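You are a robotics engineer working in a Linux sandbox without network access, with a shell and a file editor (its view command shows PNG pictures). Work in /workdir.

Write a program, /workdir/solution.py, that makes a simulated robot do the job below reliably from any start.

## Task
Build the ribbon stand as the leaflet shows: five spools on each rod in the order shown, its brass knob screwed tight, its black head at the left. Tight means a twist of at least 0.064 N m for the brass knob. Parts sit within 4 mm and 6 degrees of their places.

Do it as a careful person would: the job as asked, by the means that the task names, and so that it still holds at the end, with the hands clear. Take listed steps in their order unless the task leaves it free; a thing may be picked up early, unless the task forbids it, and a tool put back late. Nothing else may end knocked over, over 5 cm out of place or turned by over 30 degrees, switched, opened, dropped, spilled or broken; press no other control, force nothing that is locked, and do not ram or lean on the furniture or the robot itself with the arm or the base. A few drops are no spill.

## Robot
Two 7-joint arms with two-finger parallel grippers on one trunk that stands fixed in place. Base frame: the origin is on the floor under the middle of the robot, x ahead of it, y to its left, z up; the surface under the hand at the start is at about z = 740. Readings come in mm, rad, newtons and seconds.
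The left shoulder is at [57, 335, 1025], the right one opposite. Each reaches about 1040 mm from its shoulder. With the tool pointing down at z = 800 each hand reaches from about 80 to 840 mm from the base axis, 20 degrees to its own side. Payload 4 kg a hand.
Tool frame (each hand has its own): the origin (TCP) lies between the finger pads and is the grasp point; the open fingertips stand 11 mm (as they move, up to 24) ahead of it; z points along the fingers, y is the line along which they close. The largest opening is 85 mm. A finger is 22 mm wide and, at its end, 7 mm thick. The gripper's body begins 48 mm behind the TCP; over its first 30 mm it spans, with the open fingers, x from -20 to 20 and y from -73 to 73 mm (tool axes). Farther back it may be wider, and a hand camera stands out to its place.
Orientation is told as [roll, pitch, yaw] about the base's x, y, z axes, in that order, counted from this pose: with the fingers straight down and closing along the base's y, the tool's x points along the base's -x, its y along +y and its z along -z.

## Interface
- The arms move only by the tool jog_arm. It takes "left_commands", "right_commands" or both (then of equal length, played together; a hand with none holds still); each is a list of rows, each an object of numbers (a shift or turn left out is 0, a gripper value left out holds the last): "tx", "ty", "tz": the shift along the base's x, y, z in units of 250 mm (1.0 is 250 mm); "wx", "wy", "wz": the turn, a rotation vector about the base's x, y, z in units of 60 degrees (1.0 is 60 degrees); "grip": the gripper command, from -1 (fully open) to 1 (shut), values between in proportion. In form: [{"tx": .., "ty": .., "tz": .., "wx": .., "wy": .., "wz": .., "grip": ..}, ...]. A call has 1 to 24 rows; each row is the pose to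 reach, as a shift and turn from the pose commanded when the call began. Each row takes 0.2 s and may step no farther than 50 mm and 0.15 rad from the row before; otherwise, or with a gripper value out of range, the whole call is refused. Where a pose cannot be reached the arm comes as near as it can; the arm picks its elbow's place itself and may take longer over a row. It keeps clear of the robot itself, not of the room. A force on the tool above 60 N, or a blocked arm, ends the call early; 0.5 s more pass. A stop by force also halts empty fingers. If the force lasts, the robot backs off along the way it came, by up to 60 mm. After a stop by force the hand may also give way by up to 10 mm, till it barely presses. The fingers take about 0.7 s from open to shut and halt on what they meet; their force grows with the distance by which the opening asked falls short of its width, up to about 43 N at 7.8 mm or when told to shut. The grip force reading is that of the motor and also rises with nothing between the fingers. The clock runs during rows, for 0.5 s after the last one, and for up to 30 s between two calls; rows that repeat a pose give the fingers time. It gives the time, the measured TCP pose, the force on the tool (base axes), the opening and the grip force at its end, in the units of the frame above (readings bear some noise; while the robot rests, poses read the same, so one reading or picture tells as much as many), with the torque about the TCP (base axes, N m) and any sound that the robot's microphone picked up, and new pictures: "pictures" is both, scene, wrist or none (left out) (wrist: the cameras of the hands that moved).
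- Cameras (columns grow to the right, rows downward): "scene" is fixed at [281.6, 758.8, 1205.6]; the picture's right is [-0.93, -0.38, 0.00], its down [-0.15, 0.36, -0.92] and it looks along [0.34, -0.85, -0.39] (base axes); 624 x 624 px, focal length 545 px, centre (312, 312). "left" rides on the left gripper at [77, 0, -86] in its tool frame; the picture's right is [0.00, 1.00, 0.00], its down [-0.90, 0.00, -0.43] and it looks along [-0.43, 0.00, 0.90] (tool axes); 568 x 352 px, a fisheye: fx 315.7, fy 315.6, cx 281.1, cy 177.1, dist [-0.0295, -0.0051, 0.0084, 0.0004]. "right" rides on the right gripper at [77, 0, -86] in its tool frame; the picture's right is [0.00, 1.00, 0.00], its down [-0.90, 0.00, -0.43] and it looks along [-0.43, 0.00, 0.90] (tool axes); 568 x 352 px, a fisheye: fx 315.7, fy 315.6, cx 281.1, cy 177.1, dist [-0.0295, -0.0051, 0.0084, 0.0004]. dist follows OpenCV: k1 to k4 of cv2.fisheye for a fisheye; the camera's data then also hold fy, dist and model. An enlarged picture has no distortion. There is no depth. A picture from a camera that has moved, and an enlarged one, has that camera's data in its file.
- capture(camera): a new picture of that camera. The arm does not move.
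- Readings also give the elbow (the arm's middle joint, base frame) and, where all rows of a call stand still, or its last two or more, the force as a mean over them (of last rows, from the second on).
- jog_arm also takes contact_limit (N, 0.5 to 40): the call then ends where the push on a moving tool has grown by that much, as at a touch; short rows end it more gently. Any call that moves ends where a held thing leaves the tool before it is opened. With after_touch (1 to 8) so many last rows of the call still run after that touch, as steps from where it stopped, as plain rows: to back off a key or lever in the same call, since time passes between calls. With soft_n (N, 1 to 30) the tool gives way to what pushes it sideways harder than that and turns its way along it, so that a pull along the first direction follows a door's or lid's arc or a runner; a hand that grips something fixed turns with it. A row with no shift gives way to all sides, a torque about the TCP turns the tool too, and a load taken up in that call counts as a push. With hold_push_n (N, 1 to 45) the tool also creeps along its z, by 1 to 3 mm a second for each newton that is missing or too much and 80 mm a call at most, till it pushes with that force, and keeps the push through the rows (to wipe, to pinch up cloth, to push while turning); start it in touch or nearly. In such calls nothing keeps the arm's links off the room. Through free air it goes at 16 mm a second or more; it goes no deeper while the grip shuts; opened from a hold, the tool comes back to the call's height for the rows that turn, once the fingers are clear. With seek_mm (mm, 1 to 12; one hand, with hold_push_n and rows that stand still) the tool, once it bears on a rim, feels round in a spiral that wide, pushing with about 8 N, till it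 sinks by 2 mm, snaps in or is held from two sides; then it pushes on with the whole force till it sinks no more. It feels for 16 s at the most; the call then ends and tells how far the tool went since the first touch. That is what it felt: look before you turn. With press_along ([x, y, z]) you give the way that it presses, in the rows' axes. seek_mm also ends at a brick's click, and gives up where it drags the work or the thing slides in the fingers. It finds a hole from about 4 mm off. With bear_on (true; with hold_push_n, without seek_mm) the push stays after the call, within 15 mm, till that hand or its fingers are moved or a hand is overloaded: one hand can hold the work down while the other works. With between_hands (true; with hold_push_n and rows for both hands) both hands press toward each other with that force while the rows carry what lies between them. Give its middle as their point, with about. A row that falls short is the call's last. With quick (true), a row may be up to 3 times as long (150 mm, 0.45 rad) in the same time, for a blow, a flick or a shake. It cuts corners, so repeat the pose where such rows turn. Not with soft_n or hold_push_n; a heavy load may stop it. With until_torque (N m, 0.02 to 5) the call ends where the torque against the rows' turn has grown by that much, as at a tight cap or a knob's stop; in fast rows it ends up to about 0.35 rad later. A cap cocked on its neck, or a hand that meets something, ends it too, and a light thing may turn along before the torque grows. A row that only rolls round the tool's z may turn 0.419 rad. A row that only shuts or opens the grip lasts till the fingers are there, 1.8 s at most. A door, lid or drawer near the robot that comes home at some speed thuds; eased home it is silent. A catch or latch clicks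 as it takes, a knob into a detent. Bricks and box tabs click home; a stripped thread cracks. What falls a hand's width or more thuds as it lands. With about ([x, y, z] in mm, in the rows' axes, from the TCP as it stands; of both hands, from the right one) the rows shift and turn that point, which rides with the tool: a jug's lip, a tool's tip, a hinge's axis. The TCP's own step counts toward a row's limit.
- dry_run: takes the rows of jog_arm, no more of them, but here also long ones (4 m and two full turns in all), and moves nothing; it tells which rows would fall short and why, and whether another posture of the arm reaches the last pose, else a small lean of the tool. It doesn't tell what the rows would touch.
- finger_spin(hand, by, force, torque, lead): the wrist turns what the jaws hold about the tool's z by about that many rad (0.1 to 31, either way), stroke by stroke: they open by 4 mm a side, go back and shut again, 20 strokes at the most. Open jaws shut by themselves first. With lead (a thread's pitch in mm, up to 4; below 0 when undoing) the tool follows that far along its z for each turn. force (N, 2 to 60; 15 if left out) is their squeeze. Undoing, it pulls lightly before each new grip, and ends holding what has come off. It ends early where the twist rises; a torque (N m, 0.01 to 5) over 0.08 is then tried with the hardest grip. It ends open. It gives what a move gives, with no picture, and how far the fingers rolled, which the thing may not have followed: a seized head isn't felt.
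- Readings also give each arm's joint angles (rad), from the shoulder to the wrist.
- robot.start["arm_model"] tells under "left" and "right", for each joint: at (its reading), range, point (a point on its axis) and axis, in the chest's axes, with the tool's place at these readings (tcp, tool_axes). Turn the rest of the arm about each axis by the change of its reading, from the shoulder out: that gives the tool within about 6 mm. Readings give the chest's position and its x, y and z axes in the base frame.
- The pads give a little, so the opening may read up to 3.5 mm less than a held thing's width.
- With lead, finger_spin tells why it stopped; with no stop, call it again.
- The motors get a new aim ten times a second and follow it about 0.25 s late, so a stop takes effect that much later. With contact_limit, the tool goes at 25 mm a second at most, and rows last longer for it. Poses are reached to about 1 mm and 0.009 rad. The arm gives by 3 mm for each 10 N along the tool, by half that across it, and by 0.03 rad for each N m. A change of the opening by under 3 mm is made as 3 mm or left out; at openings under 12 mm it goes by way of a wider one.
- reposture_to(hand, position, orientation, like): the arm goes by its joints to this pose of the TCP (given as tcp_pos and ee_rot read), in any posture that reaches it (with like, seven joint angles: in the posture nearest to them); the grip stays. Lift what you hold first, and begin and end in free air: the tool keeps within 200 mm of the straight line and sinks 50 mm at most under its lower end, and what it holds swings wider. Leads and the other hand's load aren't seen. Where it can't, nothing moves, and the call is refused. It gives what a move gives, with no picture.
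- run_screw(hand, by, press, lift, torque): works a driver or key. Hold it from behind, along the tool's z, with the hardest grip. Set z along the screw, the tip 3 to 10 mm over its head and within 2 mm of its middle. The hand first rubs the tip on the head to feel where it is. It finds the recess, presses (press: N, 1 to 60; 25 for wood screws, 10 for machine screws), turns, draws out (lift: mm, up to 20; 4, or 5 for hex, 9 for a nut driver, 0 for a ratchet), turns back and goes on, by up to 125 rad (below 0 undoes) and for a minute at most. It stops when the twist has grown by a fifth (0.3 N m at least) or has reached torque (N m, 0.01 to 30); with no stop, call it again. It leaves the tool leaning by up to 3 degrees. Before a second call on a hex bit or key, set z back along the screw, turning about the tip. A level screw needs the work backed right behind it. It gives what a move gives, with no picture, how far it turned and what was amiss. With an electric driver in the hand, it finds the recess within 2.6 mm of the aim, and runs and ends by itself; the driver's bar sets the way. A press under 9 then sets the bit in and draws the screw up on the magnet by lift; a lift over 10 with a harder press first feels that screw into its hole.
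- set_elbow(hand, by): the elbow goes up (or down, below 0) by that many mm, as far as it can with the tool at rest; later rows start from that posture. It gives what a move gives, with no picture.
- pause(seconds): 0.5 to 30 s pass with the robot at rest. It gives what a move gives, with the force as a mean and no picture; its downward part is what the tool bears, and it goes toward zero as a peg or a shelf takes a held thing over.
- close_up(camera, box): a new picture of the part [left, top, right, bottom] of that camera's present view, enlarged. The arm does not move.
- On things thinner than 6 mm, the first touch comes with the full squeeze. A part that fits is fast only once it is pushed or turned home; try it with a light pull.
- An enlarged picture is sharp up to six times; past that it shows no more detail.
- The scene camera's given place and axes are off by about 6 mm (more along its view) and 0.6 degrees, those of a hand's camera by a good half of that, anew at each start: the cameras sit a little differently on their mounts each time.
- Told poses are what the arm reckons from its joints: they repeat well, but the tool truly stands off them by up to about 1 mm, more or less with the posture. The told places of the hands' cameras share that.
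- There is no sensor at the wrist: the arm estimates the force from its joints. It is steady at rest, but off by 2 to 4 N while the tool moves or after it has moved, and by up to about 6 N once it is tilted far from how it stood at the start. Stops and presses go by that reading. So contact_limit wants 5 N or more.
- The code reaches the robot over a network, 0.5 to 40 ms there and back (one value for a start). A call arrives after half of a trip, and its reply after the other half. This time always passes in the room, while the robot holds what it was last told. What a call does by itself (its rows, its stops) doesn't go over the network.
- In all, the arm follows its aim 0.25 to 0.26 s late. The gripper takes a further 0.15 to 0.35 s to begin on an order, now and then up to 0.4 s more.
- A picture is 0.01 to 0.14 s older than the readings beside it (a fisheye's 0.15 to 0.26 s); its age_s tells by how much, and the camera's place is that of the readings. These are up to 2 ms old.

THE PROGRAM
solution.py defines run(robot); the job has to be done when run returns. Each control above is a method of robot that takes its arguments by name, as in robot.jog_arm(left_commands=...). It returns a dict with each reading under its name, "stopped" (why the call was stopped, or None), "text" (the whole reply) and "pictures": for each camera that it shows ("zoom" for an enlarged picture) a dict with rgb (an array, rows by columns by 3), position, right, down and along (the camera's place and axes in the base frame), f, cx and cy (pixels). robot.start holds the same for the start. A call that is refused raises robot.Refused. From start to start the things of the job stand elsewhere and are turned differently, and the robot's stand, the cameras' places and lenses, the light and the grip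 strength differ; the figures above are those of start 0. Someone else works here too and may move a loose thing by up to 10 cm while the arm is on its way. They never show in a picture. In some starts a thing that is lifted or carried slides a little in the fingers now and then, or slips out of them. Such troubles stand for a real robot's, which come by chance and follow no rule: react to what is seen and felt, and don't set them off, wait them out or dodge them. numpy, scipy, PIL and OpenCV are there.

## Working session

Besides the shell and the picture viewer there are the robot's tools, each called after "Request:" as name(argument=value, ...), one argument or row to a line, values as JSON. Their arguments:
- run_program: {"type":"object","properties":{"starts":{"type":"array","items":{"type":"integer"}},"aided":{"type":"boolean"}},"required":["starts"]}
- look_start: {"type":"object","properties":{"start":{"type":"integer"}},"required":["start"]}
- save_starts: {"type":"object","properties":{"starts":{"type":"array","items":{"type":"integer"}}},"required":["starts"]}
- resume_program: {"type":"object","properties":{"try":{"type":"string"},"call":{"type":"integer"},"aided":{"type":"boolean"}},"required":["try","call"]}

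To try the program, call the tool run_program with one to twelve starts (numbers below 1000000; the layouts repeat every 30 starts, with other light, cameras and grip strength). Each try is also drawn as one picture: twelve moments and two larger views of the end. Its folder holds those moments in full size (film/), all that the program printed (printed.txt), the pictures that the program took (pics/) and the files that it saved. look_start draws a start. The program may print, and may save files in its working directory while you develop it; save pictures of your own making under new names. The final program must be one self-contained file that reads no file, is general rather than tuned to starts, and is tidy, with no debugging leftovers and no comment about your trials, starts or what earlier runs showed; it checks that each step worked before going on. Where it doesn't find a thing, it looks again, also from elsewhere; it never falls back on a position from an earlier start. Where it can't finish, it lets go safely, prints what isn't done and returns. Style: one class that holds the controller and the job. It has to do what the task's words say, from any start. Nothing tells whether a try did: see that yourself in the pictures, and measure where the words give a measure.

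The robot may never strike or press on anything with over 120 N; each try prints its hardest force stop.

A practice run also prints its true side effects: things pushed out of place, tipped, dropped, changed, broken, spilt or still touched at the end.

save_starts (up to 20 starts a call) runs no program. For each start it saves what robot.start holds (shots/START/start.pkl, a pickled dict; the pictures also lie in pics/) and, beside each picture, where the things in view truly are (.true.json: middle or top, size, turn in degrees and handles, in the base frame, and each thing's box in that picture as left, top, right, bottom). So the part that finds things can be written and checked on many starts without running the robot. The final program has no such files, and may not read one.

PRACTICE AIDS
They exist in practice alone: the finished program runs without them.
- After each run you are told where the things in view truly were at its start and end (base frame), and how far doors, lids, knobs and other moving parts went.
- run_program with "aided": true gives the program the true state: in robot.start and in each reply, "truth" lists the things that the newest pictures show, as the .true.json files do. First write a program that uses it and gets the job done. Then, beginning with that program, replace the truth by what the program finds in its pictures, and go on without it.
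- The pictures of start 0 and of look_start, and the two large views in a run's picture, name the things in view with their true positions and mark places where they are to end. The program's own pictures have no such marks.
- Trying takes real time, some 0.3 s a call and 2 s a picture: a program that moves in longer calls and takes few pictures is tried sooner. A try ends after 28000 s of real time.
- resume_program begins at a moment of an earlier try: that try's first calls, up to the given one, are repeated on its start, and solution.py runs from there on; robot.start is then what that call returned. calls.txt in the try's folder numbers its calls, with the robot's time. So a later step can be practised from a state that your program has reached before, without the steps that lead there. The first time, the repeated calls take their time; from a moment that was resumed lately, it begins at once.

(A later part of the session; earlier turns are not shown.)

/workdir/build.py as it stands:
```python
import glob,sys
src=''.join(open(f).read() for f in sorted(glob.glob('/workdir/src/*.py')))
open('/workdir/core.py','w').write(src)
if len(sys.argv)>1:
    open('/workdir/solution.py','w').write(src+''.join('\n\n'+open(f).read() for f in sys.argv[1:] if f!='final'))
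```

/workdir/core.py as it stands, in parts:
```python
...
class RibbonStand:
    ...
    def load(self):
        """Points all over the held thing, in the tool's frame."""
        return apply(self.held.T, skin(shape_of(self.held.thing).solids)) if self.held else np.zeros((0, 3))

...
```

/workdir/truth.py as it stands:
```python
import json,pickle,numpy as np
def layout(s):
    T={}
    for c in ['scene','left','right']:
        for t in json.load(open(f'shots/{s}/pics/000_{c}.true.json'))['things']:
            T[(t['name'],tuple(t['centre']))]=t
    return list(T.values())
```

```bash
cd /workdir; cat src/30_job*
```

```text
    # ---- Knowing where things are

    def survey(self, aside):
        """Both hands look the table over from several places, so far from its middle. Returns their views."""
        views, working = [], self.hand
        for x, tilt, share in ((560, 10, 0.5), (650, 25, 0), (500, 10, 0)):
            ways = {}
            for hand, side in SIDE.items():
                goal = aimed((x, aside * side, TABLE + 300), tilt, share * self.twist(hand))
                ways[hand] = self.way(hand, goal, max(goal[2, 3], self.tool(hand)[2, 3]))
            if self.follow(ways, 85, look=True):
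                views += [self.view(hand) for hand in SIDE]
        self.follow({hand: self.way(hand, PARKED[hand], TABLE + 300) for hand in SIDE if hand != working})
        return views

    def look_round(self):
        views = [self.view(hand) for hand in SIDE] + self.survey(220)
        self.calibrate(views)
        self.detect(views)
        self.search()
        self.things += [part("groove", "groove", panel.T) for panel in self.known("panel")]

    def look_at(self, point):
        """Views of a spot on the table from three sides."""
        tools, views = raised(pose((*point[:2], TABLE)), self.overhang()) @ LOOKOUTS, []
        if not self.held:
            self.use(min(SIDE, key=lambda hand: self.strain(hand, tools).min() + 0.2 * (hand != self.hand)))
        strains = self.strain(self.hand, tools)
        while len(views) < 3 and strains.min() < 1:
            tool = tools[strains.argmin()]
            views.append(self.travel(tool, None if self.held else 85, look=True))
            strains[length(apply(tools, CAMERA)[:, 0] - apply(tool, CAMERA)) < 100] = 1
        return views

    def review(self, views):
        """Finds missing things in these views, and those that the views show to have left their places."""
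        self.detect(views)
        for thing in self.standing():
            if self.locate(views, thing, thing.T)[1] < 0.25:
                self.lose(thing)
        self.detect(views)

    def search(self):
        """Looks for all that is missing round where it was last seen, and then all over the table."""
        for thing in self.missing():
            if thing.T is None and thing.guesses:
                self.review(self.look_at(thing.guesses[-1][:3, 3]))
        for aside in (220, 400):
            if self.missing():
                self.put_back()
                self.park()
                self.review(self.survey(aside))

    def known(self, name):
        """The loose things of this name whose places are known."""
        things = [thing for thing in self.things if thing.name == name and thing.T is not None]
        if not things:
            raise self.Setback(f"the {name} is nowhere to be seen")
        return things

    def confirm(self, thing, view):
        """Corrects a thing's pose from a near view; it counts as missing if it isn't where it was."""
        T, share = self.locate([view], thing, thing.T)
        if not share > 0.7:
            T, share = self.best([(T, share)] + [self.locate([view], thing, pose(p) @ thing.T) for p in circle(12, 8)])
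        found_again = thing.guesses and apart(thing.guesses[-1], thing.T) < 4
        if not share > (0.35 if found_again else 0.65 if thing.kind in ("base", "panel") else 0.45):
            self.lose(thing)
            raise self.Setback(f"the {thing.name} isn't where it was")
        thing.T = T

    # ---- Taking and placing

    def grip(self, thing, grip):
        """Looks at a thing from close by and puts the open fingers round it."""
        self.confirm(thing, self.travel(drawn_back(thing.T @ grip.tool, grip.run_in), grip.opening, look=True))
        tool = thing.T @ grip.tool
        entry = drawn_back(tool, grip.run_in - 10)
        self.follow({self.hand: straight(self.tool(self.hand), entry) + straight(entry, tool, 10)}, contact_limit=10)
        if apart(self.tool(self.hand), tool) > 3:
            self.miss(thing, grip, f"the fingers met something on their way to the {thing.name}")

    def squeeze(self, thing, grip):
        self.set_opening(0)
        if abs(self.opening(self.hand) - grip.width) > 3.5:
            self.miss(thing, grip, f"the fingers missed the {thing.name}")

    def miss(self, thing, grip, reason):
        self.lose(thing)
        self.back_off(grip)
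        raise self.Setback(reason)

    def take(self, plan):
        """Grips a thing as planned and, unless it is the base, lifts it."""
        thing, grip = plan.thing, plan.grip
        self.use(plan.hand)
        thing.T = plan.start
        self.grip(thing, grip)
        self.squeeze(thing, grip)
        off = inverse(self.tool(self.hand)) @ thing.T @ grip.tool
        T = pose(off[:3, 3] * (1, 0, 1), turn_between(pose(), off) * (0, 1, 0)) @ inverse(grip.tool)
        self.held = SimpleNamespace(thing=thing, grip=grip, T=T, origin=thing.T, goal=plan.goal, misses=0)
        if thing is not self.base:
            self.glide(raised(self.tool(self.hand), 45), 15)

    def back_off(self, grip):
        """Opens the fingers, draws them back and returns the view from there."""
        self.held = None
        self.set_opening(grip.opening)
        return self.glance(drawn_back(self.tool(self.hand), grip.run_in))

    def refit(self, view):
        """Finds how the held thing sits in the fingers. Returns how far it has slid, or NaN if that isn't seen."""
        thing, frame = self.held.thing, view.tool
        form, others, wobble = shape_of(thing), self.solids(thing), 0.03 * capped(thing)
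        fits = [self.fit([view], form, thing.T, (1, 0.5, 1, 0, 0.008, wobble), others, frame)]
        if not fits[0][1] > 0.9:
            for step, turn in product(grid([0, -7, 7], [0], [0, -7, 7, 14, 21]), (0, 0.05)):
                start = pose(frame[:3, :3] @ step) @ thing.T
                T, share = self.fit([view], form, start, (4, 0.5, 4, 0, turn, wobble), others, frame)
                fits.append((T, share - 0.03 - min(1.5 * abs(turn_between(start, T) @ frame[:3, 1]), 0.08)))
        T, share = self.best(fits)
        if not share > 0.45:
            return np.nan
        slid = apart(T @ inverse(thing.T) @ frame, frame)
        thing.T, self.held.T = T, inverse(frame) @ T
        return slid

    def present(self, T):
        """Brings the held thing to a pose. Returns the view from there and how far the thing had slid."""
        slides = []
        while len(slides) < 3 and (not slides or slides[-1] > 2.5):
            view = self.travel(T @ inverse(self.held.T), look=True)
            slides.append(self.refit(view))
        return view, sum(slides)

    def lower(self, T, height, force=8):
        """Lowers the held thing to a pose, feeling its way from so far above. Returns how far short it stopped."""
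        thing, tool = self.held.thing, T @ inverse(self.held.T)
        above = raised(tool, height)
        self.glide(raised(tool, max(height, thing.T[2, 3] - T[2, 3])), 25)
        self.glide(above, 10)
        self.follow({self.hand: straight(above, tool, 5)}, contact_limit=force)
        return thing.T[2, 3] - T[2, 3]

    def settle(self, T, height, short):
        """Lowers the held thing and tells whether it got to within so much of the pose, allowing for a slide."""
        if self.lower(T, height) > short:
            self.refit(self.glance(self.tool(self.hand)))
        return self.held.thing.T[2, 3] - T[2, 3] <= short

    def insert(self, T):
        """Lowers the held panel into its slots. After two misses it feels round for them."""
        if not self.settle(T, 21, 8) and self.held.misses > 1:
            self.follow({self.hand: [self.tool(self.hand)] * 2}, hold_push_n=8, seek_mm=5, press_along=[0, 0, -1])
        if self.held.thing.T[2, 3] - T[2, 3] > 5:
            self.withdraw(45, "the panel's tabs don't go into their slots")

    def withdraw(self, height, reason):
        """Lifts the held thing off again after a miss, till it is so high over its goal."""
        self.held.misses += 1
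        self.glide(raised(self.tool(self.hand), self.held.goal[2, 3] + height - self.held.thing.T[2, 3]), 15)
        raise self.Setback(reason)

    def let_go(self, T):
        """Lets go of the held thing and sees whether it stays in this pose."""
        thing = self.held.thing
        thing.T = T
        self.confirm(thing, self.back_off(self.held.grip))

    def set_down(self, T):
        """Puts the held thing down and lets go of it."""
        thing, self.held.goal = self.held.thing, T
        if thing is self.base:
            self.glide(T @ inverse(self.held.T), 10)
        else:
            self.present(raised(T, 40))
            if thing.kind == "panel":
                self.insert(T)
            else:
                self.lower(raised(T, -1), 20, 6)
        self.let_go(T)

    def put_back(self):
        if self.held:
            self.set_down(self.held.origin)

    def make_way(self, things, outlook):
        """Moves the first of these things for which that helps to a place where outlook() gives a good plan."""
        for thing in [thing for thing in things if thing.kind != "panel"]:
            options, start = [], thing.T
            for T in self.free_places(thing):
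                thing.T = T
                later = outlook()
                thing.T = start
                move = later and self.plan([thing], T, 1 if thing is self.base else 40)
                if move:
                    options.append((later.cost + 0.5 * move.cost + 0.02 * len(options), move))
                if len(options) == 12:
                    break
            if options:
                move = min(options, key=lambda option: option[0])[1]
                self.take(move)
                return self.set_down(move.goal)

    def fetch(self, things, whole, seat, rise):
        """Takes one of these things so that it can go to its seat on the whole. Returns the seat as it is turned."""
        if self.held:
            thing = self.held.thing
            goal = self.easiest(self.hand, self.held.grip, whole.T @ seat @ TURNS[thing.kind], rise, self.solids(thing))[1]
            if thing.name == things[0].name and goal is not None and self.held.misses < (6 if thing.kind == "panel" else 2):
                return inverse(whole.T) @ goal
            self.put_back()

        def outlook():
            return self.plan(things, whole.T @ seat, rise)

        if not outlook():
            self.make_way([*things, whole], outlook)
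        plan = outlook()
        if not plan:
            raise self.Setback(f"there is no way to bring the {things[0].name} to the {whole.name}")
        self.take(plan)
        return inverse(whole.T) @ plan.goal

    def hover(self, whole, seat, rise, aside=0):
        """Holds the part over its seat, or so far short of it, finds both in the picture and tells how far it slid."""
        view, slid = self.present(raised(whole.T @ seat, rise) @ pose((-aside, 0, 0)))
        self.confirm(whole, view)
        self.held.goal = whole.T @ seat
        if np.isnan(slid) and self.held.thing.kind != "panel":
            self.held.misses += 1
            raise self.Setback(f"the {self.held.thing.name} doesn't sit in the fingers as it should")
        return slid

    def assemble(self, name, whole, seat, bring):
        """Brings a thing of this name to its seat on the whole, unless one sits there, and counts it as a part."""
        def seated():
            return [thing for thing in self.standing() if thing.name == name
                    and apart(thing.T @ TURNS[thing.kind], whole.T @ seat).min() < 10
                    and abs(thing.T[:3, 2] @ (whole.T @ seat)[:3, 2]) > 0.95]

        self.known(whole.name)
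        if not seated():
            bring(self.known(name), whole, seat)
        if not seated():
            raise self.Setback(f"the {name} doesn't sit on the {whole.name}")
        thing = seated()[0]
        self.things = [other for other in self.things if other is not thing]
        thing.T = seat
        whole.parts.append(thing)

    # ---- The steps

    def square_up(self, seat):
        """Stands the held panel on the base, beside its slots, and takes a new grip with the fingers round it."""
        beside = self.base.T @ pose(seat[:3, 3] * 0.7 + 16 * UP)
        self.lower(raised(beside, -10), 30)
        self.set_opening(14)
        self.glide(beside @ self.held.grip.tool, 5)
        self.set_opening(0)
        self.held.T = inverse(self.tool(self.hand)) @ beside
        self.glide(raised(self.tool(self.hand), 29), 10)

    def bring_panel(self, panels, base, seat):
        self.fetch(panels, base, seat, 45)
        if not self.hover(base, seat, 45) < 2.5 or self.held.misses % 2:
            self.square_up(seat)
            self.hover(base, seat, 45)
        self.insert(base.T @ seat)
        self.let_go(base.T @ seat)

    def bring_spool(self, spools, rod, seat):
        rise = 162 - seat[2, 3]
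        above = self.fetch(spools, rod, raised(seat, 2), rise)
        self.hover(rod, above, rise, 75)
        if not self.settle(rod.T @ above, rise - 6, 6):
            self.withdraw(rise + 4, f"the {spools[0].name} spool doesn't go down the rod")
        self.let_go(rod.T @ seat)

    def bring_knob(self, knobs, rod, seat):
        pressed = self.fetch(knobs, rod, raised(seat, -2), 25)
        self.hover(rod, pressed, 25, 40)
        self.lower(rod.T @ pressed, 14, 5)
        self.wind(self.tool(self.hand), 8)
        if not self.hangs(rod):
            self.withdraw(25, "the knob doesn't catch the rod's thread")
        self.let_go(rod.T @ seat)

    def hangs(self, rod):
        """Tries with a light lift whether the rod comes along with the knob in the fingers."""
        tool, points = self.tool(self.hand), apply(rod.T, skin(shape_of(rod).solids, 3))
        before, after = self.sample(self.glance(tool), points), self.glance(raised(tool, 8))
        self.glide(tool, 4)
        hanging, standing = (np.nanmean(ramp(length(self.sample(after, points + height * UP) - before), 0.08, 0.4))
                             for height in (8, 0))
        return not standing < hanging

    def bring_rod(self, rods, base, seat):
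        seat = self.fetch(rods, base, seat, 55)
        self.hover(base, seat, 55)
        if not self.settle(raised(base.T @ seat, -1), 45, 5):
            self.withdraw(55, "the rod doesn't go into its notches")
        self.let_go(base.T @ seat)

    def choose_rod(self, name, notch, colours):
        """Names the rod that is easier to load and to take up afterwards, and moves it if it has to be."""
        self.put_back()
        rods, knobs, first, (base,) = map(self.known, ("rod", "knob", colours[0], "base"))

        def outlook(rod):
            plans = [self.plan(first, rod.T @ pose(30 * UP), 132)]
            rod.parts = [part("spool", colour, pose((28 + 22 * k) * UP)) for k, colour in enumerate(colours)]
            plans += [self.plan(knobs, rod.T @ pose(146 * UP), 25),
                      self.plan([rod], base.T @ notch, 55, GRASPS["loaded rod"])]
            rod.parts = []
            return SimpleNamespace(cost=sum(plan.cost for plan in plans)) if all(plans) else None

        rod = min(rods, key=lambda rod: getattr(outlook(rod), "cost", np.inf))
        if not outlook(rod):
            self.make_way([rod], lambda: outlook(rod))
        rod.name = name

    def mount_on(self, whole, name, seat, bring):
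        self.assemble(name, self.known(whole)[0], seat, bring)

    def roll(self, tool, twist, **options):
        """Rolls the hand about the axis of this tool pose, up to this twist."""
        now, own = self.twist(self.hand), self.posture(self.hand, tool)[2]
        twists = np.r_[now, np.linspace(now, twist, min(int(abs(twist - now) / 0.25) + 2, 23))]
        self.follow({self.hand: [tool @ yawed(0, 0, 0, own - value) for value in twists]}, **options)

    def wind(self, tool, push):
        """Turns the gripped knob as far as the wrist goes, pressing the rod on the table. Returns the push felt."""
        self.roll(tool, -2.6, hold_push_n=push)
        felt = self.reading[self.hand + "_ft_force"][2]
        self.glide(raised(self.tool(self.hand), 0.55 * push))
        return felt

    def tighten(self, name):
        """Screws the knob down in strokes. The table's friction holds the pressed rod till the knob is tight."""
        rod, = self.known(name)
        grip = grasp(aimed((0, 0, 178), 0), 27.5, 45, 40)
        cost, T, hand = min(((*self.easiest(hand, grip, rod.T @ SPINS, 1, self.solids(rod)), hand) for hand in SIDE),
                            key=lambda option: option[0] + 0.5 * (option[2] != self.hand))
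        if T is None:
            raise self.Setback("the knob is out of reach")
        self.use(hand)
        rod.T = T
        self.grip(rod, grip)
        tool, pushes = rod.T @ grip.tool, []
        while len(pushes) < 14 and (sum(push > 5 for push in pushes) < 8 or pushes[-1] < 12):
            self.roll(tool, 2.6)
            self.squeeze(rod, grip)
            pushes.append(self.wind(tool, 15))
            self.set_opening(38)
        views = [self.back_off(grip)]
        self.roll(drawn_back(tool, grip.run_in), 0, look=True)
        views.append(self.view(hand))
        knob, share = self.fit(views, SHAPES["knob"], rod.T @ pose(145 * UP), (3, 3, 5, 0, 0, 0))
        if pushes[-1] < 12 or not share > 0.4 or knob[2, 3] > TABLE + 145.5:
            raise self.Setback("the knob doesn't screw down")
        rod.T, rod.parts[-1].T = pose((*knob[:2, 3], TABLE)), pose(143 * UP)

    def steps(self):
        """The leaflet's steps, each as what it does, a method and its arguments."""
        for side, x in (("left", -67), ("right", 67)):
            yield f"setting the {side} panel", self.mount_on, "base", "panel", pose((x, 0, 0)), self.bring_panel
        for rod, (y, z), colours in ROWS:
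            notch = pose((-85.5, y, z), (0, np.pi / 2, 0))
            yield f"choosing the {rod}", self.choose_rod, rod, notch, colours
            for k, colour in enumerate(colours):
                yield f"threading the {colour} spool", self.mount_on, rod, colour, pose((28 + 22 * k) * UP), self.bring_spool
            yield f"starting the knob on the {rod}", self.mount_on, rod, "knob", pose(148 * UP), self.bring_knob
            yield f"tightening the knob on the {rod}", self.tighten, rod
            yield f"laying the {rod} into its notches", self.mount_on, "base", rod, notch, self.bring_rod

    def attempt(self, step, *arguments):
        for _ in range(10):
            try:
                self.search()
                return step(*arguments)
            except self.Setback as setback:
                reason = setback
        raise reason

    def build(self):
        left = list(self.steps())
        try:
            self.look_round()
            while left:
                self.attempt(*left[0][1:])
                del left[0]
        except self.Setback as setback:
            print(f"Stopped, as {setback}. Not done: {', '.join(step[0] for step in left)}.")
        for clear_up in (self.put_back, self.release, self.park):
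            try:
                clear_up()
            except self.Setback as setback:
                print(f"While clearing up, {setback}.")

    def release(self):
        """Lowers whatever is still held till it rests on something, and lets go of it."""
        if self.held:
            tool = self.tool(self.hand)
            self.glide(raised(tool, TABLE + 20 - tool[2, 3]), 10, contact_limit=6)
            self.back_off(self.held.grip)


def run(robot):
    RibbonStand(robot).build()
```

```bash
cd /workdir; cat twin.py; cat off.py; cat ed.py; cat lg.py; cat e13.py
```

```text
"""Kinematic twin: runs the job's logic against a min-norm IK model, with true poses instead of vision."""
import pickle, sys, copy, subprocess, time
import numpy as np
if __name__=='__main__' and not __import__('os').environ.get('NB'): subprocess.run(['python3','/workdir/build.py'])
from core import *
from truth import layout
np.set_printoptions(precision=2,suppress=True,linewidth=200)
def lg(R):
    v=np.array([R[2,1]-R[1,2],R[0,2]-R[2,0],R[1,0]-R[0,1]])/2; s=np.sqrt(v@v); c=(np.trace(R)-1)/2
    return v*np.arctan2(s,c)/s if s>1e-9 else v
exec(open('kin0.py').read().split('def mkarms')[0])
class Refused(Exception): pass
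class Twin:
    Refused=Refused
    def __init__(s,n):
        st=pickle.load(open(f'shots/{n}/start.pkl','rb'))
        s.arm={h:Arm(st['arm_model'][h],np.array(st['chest position']),st['chest axes'],h) for h in SIDE}
        s.q={h:np.array(st[h+'_joint angles']) for h in SIDE}; s.w={h:85. for h in SIDE}; s.clock=0; s.calls=0; s.st=st; s.hook=lambda h:None; s.closed=lambda h:0; s.verbose=0
        s.cmd={h:s.T(h) for h in SIDE}; s.start=s.read(); s.short=0; s.reposts=0; s.elbows=0; s.flips=0
    def T(s,h):
        p,R,_,_=s.arm[h].fk(s.q[h]); T=np.eye(4); T[:3,:3]=R; T[:3,3]=p; return T
    def read(s,stopped=None):
        r={'chest position':s.st['chest position'],'chest axes':s.st['chest axes'],'stopped':stopped,'clock':s.clock,'text':'','pictures':{}}
        for h in SIDE:
            p,R,P,_=s.arm[h].fk(s.q[h])
            r.update({h+'_tcp_pos':p,h+'_ee_rot':Rotation.from_matrix(R*(-1,1,-1)).as_euler('xyz'),h+'_width':s.w[h],h+'_joint angles':s.q[h].tolist(),h+'_elbow':P[3],h+'_ft_force':[0,0,15]})
        return r
    def track(s,h,G,null=None):
        a,q=s.arm[h],s.q[h]
        for k in range(14):
            p,R,P,A=a.fk(q); e=np.r_[(G[:3,3]-p)/300,lg(G[:3,:3]@R.T)]
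            if np.abs(e).max()<5e-4 and (null is None or k): break
            J=np.vstack([np.cross(A,p-P).T/300,A.T]); free=np.ones(7)
            for _ in range(3):
                Jf=J*free; dq=Jf.T@np.linalg.solve(Jf@Jf.T+2e-3*np.eye(6),e)
                hit=((q+dq<a.lim[:,0])|(q+dq>a.lim[:,1]))&(free>0)
                if not hit.any(): break
                free[hit]=0
            if null is not None and k==0:
                v=np.linalg.svd(J)[2][-1]; dz=(np.cross(A[:3],P[3]-P[:3])[:,2]*v[:3]).sum(); dq=dq+0.06*v*np.sign(dz)*null
            q=np.clip(q+dq/max(1,np.abs(dq).max()/0.2),a.lim[:,0],a.lim[:,1])
        s.q[h]=q; s.hook(h); T=s.T(h)
        return apart(T,G)<5 and length(turn_between(T,G))<0.05
    def jog_arm(s,left_commands=None,right_commands=None,pictures=None,**o):
        s.calls+=1; C={h:c for h,c in (('left',left_commands),('right',right_commands)) if c}; start=dict(s.cmd); ok=True; n=len(next(iter(C.values()))); assert n<=24
        for k in range(n):
            s.clock+=0.2
            for h,c in C.items():
                r=c[k]; G=pose(start[h][:3,3]+250*np.array([r['tx'],r['ty'],r['tz']]),np.radians(60)*np.array([r['wx'],r['wy'],r['wz']]))@pose(-start[h][:3,3])@start[h]
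                t=turn_between(s.cmd[h],G); roll=length(t)>0 and abs(unit(t)@G[:3,2])>0.98
                if apart(s.cmd[h],G)>50 or length(t)>(0.419 if roll else 0.15): print('ROW TOO LONG',apart(s.cmd[h],G),length(t)); raise Refused('row too long')
                ok&=s.track(h,G); s.cmd[h]=G
                if 'grip' in r: s.w[h]=max(42.5*(1-r['grip']),s.closed(h))
            if not ok:
                s.short+=1; s.cmd={h:s.T(h) for h in SIDE}; break
        if 'hold_push_n' in o:
            for h in C: s.cmd[h]=raised(s.cmd[h],-0.55*o['hold_push_n'])
        s.clock+=0.5
        for h in C:
            if s.verbose: print(s.calls,h[0],'n%d'%n,np.round(s.T(h)[:3,3]),np.round(s.q[h],1),'' if ok else 'SHORT')
            s.flips+=s.q[h][5]<-0.2 and abs(s.q[h][4])>1.57
        return s.read()
    def set_elbow(s,hand,by):
        s.calls+=1; s.elbows+=1; z0=z=s.arm[hand].fk(s.q[hand])[2][3,2]
        for k in range(60):
            q=s.q[hand]; ok=s.track(hand,s.cmd[hand],np.sign(by)); z1=s.arm[hand].fk(s.q[hand])[2][3,2]
            if not ok or (z1-z)*np.sign(by)<0.5 or abs(z1-z0)>abs(by): s.q[hand]=q; break
            z=z1
        s.clock+=2
        if s.verbose: print(s.calls,hand[0],'elbow',np.round(s.q[hand],1))
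        return s.read()
    def reposture_to(s,hand,position,orientation,like):
        s.calls+=1; s.reposts+=1; a=s.arm[hand]; R=Rotation.from_euler('xyz',orientation).as_matrix()*(-1,1,-1); p=np.array(position)
        q,e=a.ik(p,R,np.array(like),np.array(like)); p0=s.T(hand)[:3,3]; q0=s.q[hand]
        P=np.array([a.fk(q0+(q-q0)*u)[0] for u in np.linspace(0,1,20)]); u=np.clip((P-p0)@(p-p0)/max((p-p0)@(p-p0),1),0,1)
        off=length(P-p0-u[:,None]*(p-p0)).max(); sink=min(p[2],p0[2])-P[:,2].min()
        if s.verbose: print(s.calls,hand[0],'repost',np.round(q,1),round(e,3),round(off),round(sink))
        if e>0.01 or off>200 or sink>50: raise Refused('no way')
        for u in np.linspace(0,1,20): s.q[hand]=q0+(q-q0)*u; s.hook(hand)
        s.cmd[hand]=s.T(hand); s.clock+=np.abs(q-q0).max()/0.3
        return s.read()
def truthT(t):
    x,y,z=t['centre']; n=t['name']; a=np.radians(t['yaw'])
    if 'base' in n: return 'base',yawed(x,y,758,a)
    if 'panel' in n: return 'panel',yawed(x,y,762,a)
    return ('spool' if 'ribbon' in n else 'rod' if 'rod' in n else 'knob'),yawed(x,y,740,0)
EASEL=[(pose((905,0,TABLE+150),(0,0.42,0)),np.array([3,330,165.]),False)]
class Job(RibbonStand):
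    def __init__(s,n,rng=None,drops=0,say=False):
        s.tw=Twin(n); RibbonStand.__init__(s,s.tw); s.rng=rng; s.drops=drops; s.out=[]; s.say=say; s.worst={}; s.now=''
        L=[]; seen=[]
        for t in layout(n):
            k,T=truthT(t)
            if not any(k==a and apart(T,U)<5 for a,U in seen): seen.append((k,T)); L.append((t['name'].split()[0] if k=='spool' else k,T))
        for th in s.things:
            k=[k for k,(nm,_) in enumerate(L) if nm==th.name]; th.true=L.pop(k[0])[1] if k else None; th.T=th.true
        r=rng or np.random.default_rng(n)
        for th in s.things:
            if th.true is None:
                near=[t for t in s.things if t.kind==th.kind and t.true is not None][0].true
                while th.true is None:
                    T=pose(np.r_[r.uniform(-120,120,2),0])@near
                    if 400<T[0,3]<800 and gap(s.solids(th),apply(T,skin(SHAPES[th.kind].solids))).min()>29: th.T=th.true=T
        s.tw.hook=s.check; s.tw.closed=lambda h:s.width if h==s.hand else 0; s.width=0; s.sub=0
    def note(s,t):
        s.out.append(t)
        if s.say: print('##',t)
    def look_round(s):
        s.survey(220); s.things+=[part('groove','groove',p.T) for p in s.known('panel')]
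    def view(s,h): return SimpleNamespace(tool=s.tool(h))
    def fit(s,views,form,T,*a,**k): return raised(T,-2),1
    def hangs(s,rod): return True
    def refit(s,view): return 0.
    def confirm(s,thing,view): pass
    def squeeze(s,thing,grip):
        s.width=grip.width; RibbonStand.squeeze(s,thing,grip)
    def back_off(s,grip):
        s.width=0; return RibbonStand.back_off(s,grip)
    def review(s,views):
        for t in s.missing():
            if views: t.T=t.true
    def lose(s,thing,*g):
        if not getattr(thing,'dropped',0): thing.true=thing.T
        thing.dropped=0; RibbonStand.lose(s,thing,*g)
    def take(s,plan):
        s.note('%s:%s%.1f'%(plan.thing.name[:3],plan.hand[0],plan.cost) if plan.cost>2.3 or plan.thing.kind=='base' or s.say or getattr(plan.thing,'fell',0) else plan.hand[0]); RibbonStand.take(s,plan)
    def present(s,T):
        th=s.held.thing
        if s.drops and s.rng.random()<s.drops*(1 if th.kind=='spool' else 3) and not getattr(th,'fell',0) and th.kind in ONLY:
            u=s.rng.random(); p=u*T[:2,3]+(1-u)*th.T[:2,3]; lies=LIES[th.kind][:1]+FALLEN['loaded rod' if capped(th) else th.kind]; k=s.rng.integers(1,len(lies))
            for _ in range(500):
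                P=yawed(*(p+s.rng.normal(0,60,2)),TABLE,s.rng.uniform(0,6.3))@(lies[k][0] if isinstance(lies[k],tuple) else lies[k])
                pts=apply(P,skin(shape_of(th).solids))
                if gap(s.solids(th),pts).min()>1 and pts[:,0].min()>335 and pts[:,0].max()<850: break
            th.true=P; th.dropped=th.fell=1; s.width=0; s.note('DROP(%s%d %d,%d)'%(th.name[:3],k,P[0,3],P[1,3])); s.set_opening(0)
        return RibbonStand.present(s,T)
    def check(s,h):
        s.sub+=1; p,R,P,A=s.tw.arm[h].fk(s.tw.q[h]); T=np.eye(4); T[:3,:3]=R; T[:3,3]=p
        held=s.held.thing if s.held else None
        things=[t for t in s.things if t is not held]; solids=[x for t in things for x in placed(t.true if t.T is None else t.T,shape_of(t).solids)]
        links=np.concatenate([np.linspace(a,b,8) for a,b in ((P[1],P[3]),(P[3],P[5]))])
        o='left' if h=='right' else 'right'; po,_,Po,_=s.tw.arm[o].fk(s.tw.q[o]); other=np.concatenate([np.linspace(a,b,8) for a,b in ((Po[1],Po[3]),(Po[3],Po[5]),(Po[5],po))])
        mine=np.r_[links,np.linspace(P[5],p,8)]; sk=apply(T,hand_skin(int(s.tw.w[h])//4*4)); body=sk[(sk-p)@R[:,2]<-45]
        for key,v in (('link',min(gap(solids+EASEL,links,200.).min(),links[:,2].min()-TABLE)-50),('arms',length(mine[:,None]-other).min()-100),('body',min(gap(solids,body).min(),body[:,2].min()-TABLE)),('easel',gap(EASEL,sk,100.).min())):
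            if v<s.worst.get(key,(1e9,))[0]: s.worst[key]=(round(v),s.tw.calls)
    def attempt(s,step,*a):
        def noted(*a):
            try: return step(*a)
            except s.Setback as e:
                if 'slipped' not in str(e): s.note('[%d %s]'%(s.tw.calls,e))
                raise
        RibbonStand.attempt(s,noted,*a)
ONLY=('spool','knob','panel','rod')
def go(n,seed=None,drops=0,verbose=0):
    t0=time.time(); j=Job(n,None if seed is None else np.random.default_rng([n,seed]),drops,verbose); j.tw.verbose=verbose; j.build(); t=j.tw
    o=[x for k,x in enumerate(j.out) if len(x)==1 or k==0 or x.split(' ',1)[-1]!=j.out[k-1].split(' ',1)[-1]]
    print('%2d/%s'%(n,seed),' '.join(o)[:420],'| short %d elb %d rep %d flips %d'%(t.short,t.elbows,t.reposts,t.flips),' '.join('%s %d@%d'%(k,*v) for k,v in j.worst.items()),'clock %d t%.0f'%(t.clock,time.time()-t0),flush=True)
if __name__=='__main__':
    E=__import__('os').environ; ONLY=E.get('ONLY','spool,knob,panel,rod').split(',')
    for a in sys.argv[1:]:
        n,*seed=map(int,a.split('/')); go(n,seed[0] if seed else None,float(E.get('D',0)),int(E.get('V',0)))
import pickle, numpy as np, cv2, subprocess, time
subprocess.run(['python3','/workdir/build.py'])
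from core import *
from truth import layout
from mont import mont
np.set_printoptions(precision=2,suppress=True,linewidth=200)
class Off(RibbonStand):
    def __init__(s):
        s._T=pose(); RibbonStand.__init__(s,SimpleNamespace(start={'chest position':[0,0,1025],'chest axes':np.eye(3)}))
    def tool(s,h): return s._T
    def opening(s,h): return s._w
    def mk(s,h,pic,tool,w=85):
        T=pose(tool[0]); T[:3,:3]=tool[1]; s._T=T; s._w=w; s.reading={'pictures':{h:pic}}
        return s.view(h)
    def load(s,f,h):
        p=pickle.load(open(f,'rb')); return s.mk(h,p,p['tool'],p['width'])
def survey(n):
    o=Off(); d=pickle.load(open(f'runs/017_start{n}/survey.pkl','rb'))
    return o,[o.mk(*v) for v in d['V']]
def draw(o,view,items,scale=2,crop=None,blind=False):
    im=np.clip(view.rgb*170,0,255).astype(np.uint8)[...,::-1].copy()
    im=cv2.resize(im,None,fx=scale,fy=scale,interpolation=cv2.INTER_CUBIC)
    if blind:
        for c in cv2.findContours(view.blind,cv2.RETR_LIST,cv2.CHAIN_APPROX_NONE)[0]: cv2.polylines(im,[((c+.5)*scale).astype(np.int32)],True,(0,255,255),1)
    U=[]
    for form,T,*kw in items:
        m=o.visible_edges(view,SHAPES[form] if isinstance(form,str) else form,T,kw[0] if kw else ())
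        for u in o.project(view,apply(T,m[:,0])):
            U.append((u+.5)*scale); cv2.circle(im,tuple(np.rint(((u+.5)*scale-.5)*16).astype(int)),16,(0,0,255),-1,cv2.LINE_AA,4)
    if crop and U:
        U=np.array(U); a=np.maximum(U.min(0)-crop,0).astype(int); b=(U.max(0)+crop).astype(int); im=im[a[1]:b[1],a[0]:b[0]]
    return im
def truthT(t):
    x,y,z=t['centre']; n=t['name']; a=np.radians(t['yaw'])
    if 'base' in n: return 'base',yawed(x,y,758,a)
    if 'panel' in n: return 'panel',yawed(x,y,762,a)
    return ('spool' if 'ribbon' in n else 'rod' if 'rod' in n else 'knob'),yawed(x,y,740,0)
def vload(run,n,o=None):
    """a Dev view -> (Off, view, record)"""
    d=pickle.load(open(f'runs/{run}/v{n:03d}.pkl','rb')); o=o or Off()
    p=dict(d['pic']); p['rgb']=cv2.imdecode(p['rgb'],1)
    o.mount=d['mount']; o.mat=dict(d['mat']); o.things=d['things']; o.held=d['held']; o.hand=d['hand']; o._T=d['tool']; o._w=d['w']; o.reading={'pictures':{d['hand']:p}}
    return o,o.view(d['hand']),d
def fload(run,n,edges): return pickle.load(open(f'runs/{run}/f{n:03d}_{edges}.pkl','rb'))
def rv(T): return Rotation.from_matrix(T[:3,:3]).as_rotvec()
def sub(f,a,b):
    f='/workdir/'+(f if '/' in f or f.endswith('.py') else 'src/'+dict(h='00_head',e='10_eyes',f='12_find',a='15_arms',p='20_plan',j='30_job')[f]+'.py')
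    s=open(f).read(); assert s.count(a)==1,(f,s.count(a),a); open(f,'w').write(s.replace(a,b))
def between(f,a,b,new):
    f='/workdir/'+(f if '/' in f or f.endswith('.py') else 'src/'+dict(h='00_head',e='10_eyes',f='12_find',a='15_arms',p='20_plan',j='30_job')[f]+'.py')
    s=open(f).read(); assert s.count(a)==1,(f,s.count(a),a); i=s.index(a); k=s.index(b,i+len(a)) if b else len(s); open(f,'w').write(s[:i]+new+s[k:])
import sys,re
r,a,b=sys.argv[1],int(sys.argv[2]),int(sys.argv[3]); mode=sys.argv[4] if len(sys.argv)>4 else ''
for l in open(f'/workdir/runs/{r}/log.txt'):
    m=re.match(r' *(\d+) +[\d.]+ (.*)',l)
    if not m or not a<=int(m.group(1))<=b: continue
    t=m.group(2); mv=t.startswith('    ')
    if mv and 's' in mode and t.strip().count(' ')<60 and not re.search('[a-z]{5}',t): continue
    if mv and 'q' not in mode: t=re.sub(r'q \[[^]]*\] ez \d+ ','',t)
    print(m.group(1),re.sub(r' +',' ',t).replace('[ ','[')[:230])
def run(robot):
    s=Dev(robot); rng=np.random.default_rng(int(abs(robot.start['truth'][0]['centre'][1])))
    def drop(thing,T):
        s.travel(T@inverse(s.held.T)); g=s.held.grip; s.held=None; s.set_opening(g.opening); s.glide(drawn_back(s.tool(s.hand),30))
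        s.lose(thing); r=robot.capture(camera='scene')
        key=dict(panel='panel',knob='knob').get(thing.kind,thing.name+' ribbon')
        ts=[t for t in r['truth'] if key in t['name']]; t=min(ts,key=lambda t:length(t['centre'][:2]-T[:2,3]))
        V=s.look_at(T[:3,3] if length(t['centre'][:2]-T[:2,3])<120 else np.array(t['centre']))
        line='%s from %s -> %s tilt %s views %s'%(thing.name,np.round(T[:3,3]),t['centre'],t.get('tilt'),[v.n for v in V]); s.log('DROP',line); print(line)
        s.things=[x for x in s.things if x is not thing]+[part('groove','groove',pose((*t['centre'][:2],TABLE+10)))]
    try:
        s.look_round(); base=s.base
        for k,name in enumerate(('white','black','red','yellow')):
            th=s.known(name)[0]; goal=raised(th.T,27)@pose(turn=(0,np.pi/2,0))@pose(-11*UP)
            if k<3:
                plans=[p for p in (s.plan([th],pose((*th.T[:2,3],TABLE+30))@yawed(0,0,0,a)@pose(turn=(0,np.pi/2,0))@pose(-11*UP),30) for a in rng.uniform(0,6.3,4)) if p]
                if not plans: continue
                p=min(plans,key=lambda p:p.cost); s.take(p); drop(th,p.goal)
            else:
                p=s.plan([th],raised(th.T,1),30); s.take(p); drop(th,raised(p.goal,160)@pose(turn=(0,0.2,0)))
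        for k,th in enumerate(s.known('knob')):
            p=s.plan([th],raised(th.T,1),30); s.take(p); drop(th,raised(p.goal,(170,40)[k])@pose(turn=(0,(-0.3,-0.9)[k],0)))
        for k in range(2):
            seat=pose((67*(2*k-1),0,0)); s.fetch(s.known('panel'),base,seat,45); th=s.held.thing
            drop(th,raised(base.T@seat,50)@pose((6,0,0)) if k else raised(pose(0.5*((base.T@seat)[:3,3]-th.T[:3,3]))@th.T,40))
    except Exception as e:
        s.log(_tb.format_exc()); print('EXC',repr(e))
```

```bash
cd /workdir; python3 -c "
import pickle,numpy as np
st=pickle.load(open('shots/0/start.pkl','rb'))
for j in st['arm_model']['left']['joints'] if isinstance(st['arm_model']['left'],dict) and 'joints' in st['arm_model']['left'] else [st['arm_model']['left']]: print(j)
"; cat qs.py; for s in 2 4 10 13; do cat runs/025_start$s/printed.txt | cut -c1-200| head -14; done; grep -n "refused" runs/025_start13/log.txt | head -3
```

```text
{'at': [-0.49969, 0.61052, -1.24861, 1.46084, 0.57823, 1.48004, 2.39773], 'range': [[-3.05433, 3.05433], [-2.19911, 2.19911], [-3.05433, 3.05433], [0.03491, 2.53073], [-3.05433, 3.05433], [-2.04204, 2.04204], [-3.05433, 3.05433]], 'point': [[60.0, 330.0, -128.4], [57.4, 334.7, 0.0], [160.2, 398.1, 172.4], [262.7, 451.8, 348.2], [412.2, 307.2, 332.8], [489.7, 235.7, 323.2], [489.7, 235.6, 155.8]], 'axis': [[0.0, 0.0, -1.0], [-0.4792, 0.8777, 0.0], [0.5032, 0.2747, 0.8194], [0.5304, 0.6504, -0.5438], [0.7334, -0.6738, -0.0905], [0.6766, 0.7364, 0.0007], [0.0005, 0.0004, -1.0]], 'slides': [False, False, False, False, False, False, False], 'tcp': [489.8, 235.7, 13.7], 'tool_axes': [[-1.0, -0.0008, -0.0005], [-0.0008, 1.0, 0.0004], [0.0005, 0.0004, -1.0]]}
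import re,sys,glob,numpy as np
for f in sorted(sum([glob.glob(f'runs/{a}*/log.txt') for a in sys.argv[1:]],[])):
    Q=np.array([[float(x) for x in m.split()] for m in re.findall(r' q \[([^]]*)\]',open(f).read())])
    if len(Q): print(f[5:-8],'min',Q.min(0),'max',Q.max(0),'neg6',[(q[4],q[5]) for q in Q[Q[:,5]<0].tolist()][:6])
white from [ 869. -316.  770.] -> [860.0, -323.0, 766.0] tilt 90 views [9, 10]
black from [ 628. -263.  770.] -> [626.0, -251.0, 767.0] tilt 90 views [12, 13, 14]
red from [ 768. -268.  770.] -> [764.0, -277.0, 767.0] tilt 90 views [16, 17, 18]
yellow from [ 499. -233.  901.] -> [501.0, -239.0, 751.0] tilt 0 views [20, 21, 22]
knob from [604. 184. 911.] -> [471.0, 260.0, 754.0] tilt 180 views [24, 25, 26]
knob from [581. 320. 781.] -> [471.0, 260.0, 754.0] tilt 180 views [28, 29, 30]
panel from [726. 151. 823.] -> [752.0, 270.0, 815.0] tilt 0 views [32, 33, 34]
96 the panel slipped out of the fingers
EXC Setback('the panel slipped out of the fingers')
white from [ 677. -430.  770.] -> [678.0, -418.0, 767.0] tilt 90 views [9, 10, 11]
black from [ 525. -252.  770.] -> [533.0, -261.0, 767.0] tilt 90 views [13, 14, 15]
red from [ 674. -321.  770.] -> [680.0, -309.0, 767.0] tilt 90 views [17, 18, 19]
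yellow from [ 403. -237.  901.] -> [406.0, -252.0, 751.0] tilt 0 views [21, 22, 23]
knob from [523. 291. 911.] -> [451.0, 375.0, 754.0] tilt 0 views [25, 26]
EXC AttributeError("'NoneType' object has no attribute 'thing'")
white from [ 747. -505.  770.] -> [744.0, -493.0, 767.0] tilt 90 views [9, 10, 11]
black from [ 572. -425.  770.] -> [574.0, -414.0, 767.0] tilt 90 views [13, 14, 15]
red from [ 679. -428.  770.] -> [669.0, -422.0, 767.0] tilt 90 views [17, 18, 19]
yellow from [ 492. -386.  901.] -> [492.0, -387.0, 751.0] tilt 0 views [21, 22]
knob from [459. 298. 911.] -> [434.0, 414.0, 754.0] tilt 82 views [24, 25]
knob from [577. 328. 781.] -> [434.0, 414.0, 754.0] tilt 82 views [27, 28]
panel from [583. -98. 823.] -> [751.0, -131.0, 804.0] tilt 90 views [30, 31, 32]
panel from [ 569. -127.  808.] -> [586.0, 2.0, 805.0] tilt 91 views [34, 35, 36]
white from [ 775. -459.  770.] -> [765.0, -461.0, 767.0] tilt 90 views [9, 10, 11]
black from [ 623. -351.  770.] -> [621.0, -361.0, 767.0] tilt 90 views [13, 14, 15]
red from [ 784. -337.  770.] -> [779.0, -347.0, 767.0] tilt 90 views [17, 18, 19]
yellow from [ 478. -398.  901.] -> [478.0, -406.0, 751.0] tilt 0 views [21, 22]
knob from [530. 184. 911.] -> [418.0, 278.0, 754.0] tilt 180 views [24, 25]
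knob from [558. 359. 781.] -> [418.0, 278.0, 754.0] tilt 180 views [27, 28]
panel from [687.  79. 822.] -> [672.0, 185.0, 815.0] tilt 0 views [30, 31, 32]
98 the robot refused a move (it found no way there; nothing moved)
EXC Setback('the robot refused a move (it found no way there; nothing moved)')
143:  98  271.2 SETBACK the robot refused a move (it found no way there; nothing moved)
181:    raise self.Setback(f"the robot refused a move ({refusal})") from refusal
```

```bash
cd /workdir; (time NB=1 python3 twin.py 0 1 2 3 4 5 6 8 9 10) > /tmp/tw_a.txt 2>&1 & cd /workdir; python3 build.py; (NB=1 python3 twin.py 11 12 13 14 15 16 17 18 19) > /tmp/tw_b.txt 2>&1; wait; cat /tmp/tw_a.txt /tmp/tw_b.txt
```

```text
 0/None l l r r r r r l l l l l r r l r | short 0 elb 1 rep 0 flips 0 link 51@140 arms 147@138 body 16@49 easel 27@40 clock 583 t12
 1/None bas:r0.4 l l r r r r r l r r l l r r l l | short 0 elb 4 rep 0 flips 0 link 74@151 arms 56@166 body 11@159 easel 21@38 clock 643 t15
Stopped, as the robot refused a move (no way). Not done: laying the front rod into its notches, choosing the rear rod, threading the black spool, threading the blue spool, threading the purple spool, threading the pink spool, threading the white spool, starting the knob on the rear rod, tightening the knob on the rear rod, laying the rear rod into its notches.
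 2/None l l r r r r r l [85 the robot refused a move (no way)] l [90 the robot refused a move (no way)] l [95 the robot refused a move (no way)] l r [163 the robot refused a move (no way)] r [169 the robot refused a move (no way)] r [175 the robot refused a move (no way)] r [181 the robot refused a move (no way)] r [187 the robot refused a move (no way)] r [193 the robot refused a move (no way)] r [199 the robot refused a mo | short 27 elb 27 rep 13 flips 46 link 144@161 arms 199@75 body 16@27 easel 40@27 clock 385 t9
 3/None pan:r2.5 bas:l0.6 l r r r r r l r r r l r r l r | short 0 elb 8 rep 0 flips 0 link 68@170 arms 22@157 body 16@20 easel 30@41 clock 648 t14
 4/None l l r r r r l l r r r l l r l r | short 0 elb 5 rep 0 flips 0 link 88@185 arms 4@148 body 11@158 easel -3@184 clock 631 t11
 5/None l pan:r2.4 r r r r r l r r r l r r l l | short 0 elb 3 rep 0 flips 0 link 51@143 arms 177@162 body 11@186 easel 42@41 clock 602 t11
ROW TOO LONG 4.328147061903532 0.15283545342992208
Stopped, as the robot refused a move (no way). Not done: threading the blue spool, threading the purple spool, threading the pink spool, threading the white spool, starting the knob on the rear rod, tightening the knob on the rear rod, laying the rear rod into its notches.
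 6/None l l r r r r l l r r r [166 the robot refused a move (row too long)] r [172 the robot refused a move (no way)] r [178 the robot refused a move (no way)] r [184 the robot refused a move (no way)] r [190 the robot refused a move (no way)] r [196 the robot refused a move (no way)] r [202 the robot refused a move (no way)] r [208 the robot refused a move (no way)] r [214 the robot refused a move (no way)] r [220 the robot | short 19 elb 21 rep 9 flips 48 link 76@74 arms 146@173 body 12@47 easel 39@28 clock 416 t11
Stopped, as the robot refused a move (no way). Not done: laying the front rod into its notches, choosing the rear rod, threading the black spool, threading the blue spool, threading the purple spool, threading the pink spool, threading the white spool, starting the knob on the rear rod, tightening the knob on the rear rod, laying the rear rod into its notches.
 8/None pan:r2.3 l r r r r r l r [152 the robot refused a move (no way)] r [157 the robot refused a move (no way)] r [163 the robot refused a move (no way)] r [169 the robot refused a move (no way)] r [175 the robot refused a move (no way)] r [181 the robot refused a move (no way)] r [187 the robot refused a move (no way)] r [193 the robot refused a move (no way)] r [199 the robot refused a move (no way)] r [205 the robot re | short 20 elb 23 rep 10 flips 43 link 82@57 arms 144@203 body 15@86 easel 81@21 clock 391 t12
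 9/None r r r l l l l l l r r r l l l l l | short 0 elb 3 rep 0 flips 0 link 72@145 arms 77@206 body 5@144 easel 39@29 clock 621 t16
10/None r r r r r r r l l r r r r r l l | short 0 elb 5 rep 0 flips 0 link 35@140 arms 132@31 body 7@67 easel 83@18 clock 591 t13

real	2m4.085s
user	2m3.158s
sys	0m0.146s
11/None l r r r r r r l l r r l r r l l | short 0 elb 6 rep 0 flips 0 link 51@269 arms 114@54 body 14@195 easel 3@200 clock 604 t12
12/None l l l r r r r l l l r l r r l l | short 0 elb 1 rep 0 flips 0 link 64@154 arms 172@156 body 16@26 easel 52@202 clock 604 t12
Stopped, as the robot refused a move (no way). Not done: threading the blue spool, threading the purple spool, threading the pink spool, threading the white spool, starting the knob on the rear rod, tightening the knob on the rear rod, laying the rear rod into its notches.
13/None l l r r r r r l [83 the robot refused a move (no way)] l [88 the robot refused a move (no way)] l [93 the robot refused a move (no way)] l [98 the robot refused a move (no way)] l [103 the robot refused a move (no way)] l l r r [195 the robot refused a move (no way)] r [201 the robot refused a move (no way)] r [207 the robot refused a move (no way)] r [213 the robot refused a move (no way)] r [219 the robot refused a | short 31 elb 28 rep 15 flips 63 link 71@181 arms 192@184 body 16@66 easel 20@28 clock 440 t15
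14/None pan:r2.5 bas:l0.6 l l l l r r l l l l l r r l l | short 0 elb 1 rep 0 flips 0 link 64@58 arms 6@199 body 6@88 easel 24@207 clock 622 t13
15/None r r r r l l r l l r r l r r r l | short 0 elb 8 rep 0 flips 0 link 51@153 arms -9@50 body 4@182 easel 37@46 clock 635 t14
Stopped, as the robot refused a move (no way). Not done: threading the black spool, threading the blue spool, threading the purple spool, threading the pink spool, threading the white spool, starting the knob on the rear rod, tightening the knob on the rear rod, laying the rear rod into its notches.
16/None bas:l0.6 r bas:r0.4 l r r r r r l l r [181 the robot refused a move (no way)] | short 22 elb 30 rep 10 flips 27 link 49@159 arms 142@46 body 10@73 easel 52@55 clock 478 t15
17/None r l r r r r r l l l r l r r l l | short 0 elb 10 rep 0 flips 5 link 51@151 arms 122@34 body 4@205 easel -3@185 clock 633 t13
18/None r r r r r r r l r r r l r r l l | short 0 elb 3 rep 0 flips 0 link 51@144 arms 137@170 body 16@217 easel 31@204 clock 618 t11
19/None bas:l0.5 l l r r r r r l l r r l r r l l | short 0 elb 6 rep 0 flips 0 link 69@162 arms 205@215 body 16@172 easel 14@45 clock 626 t11
```

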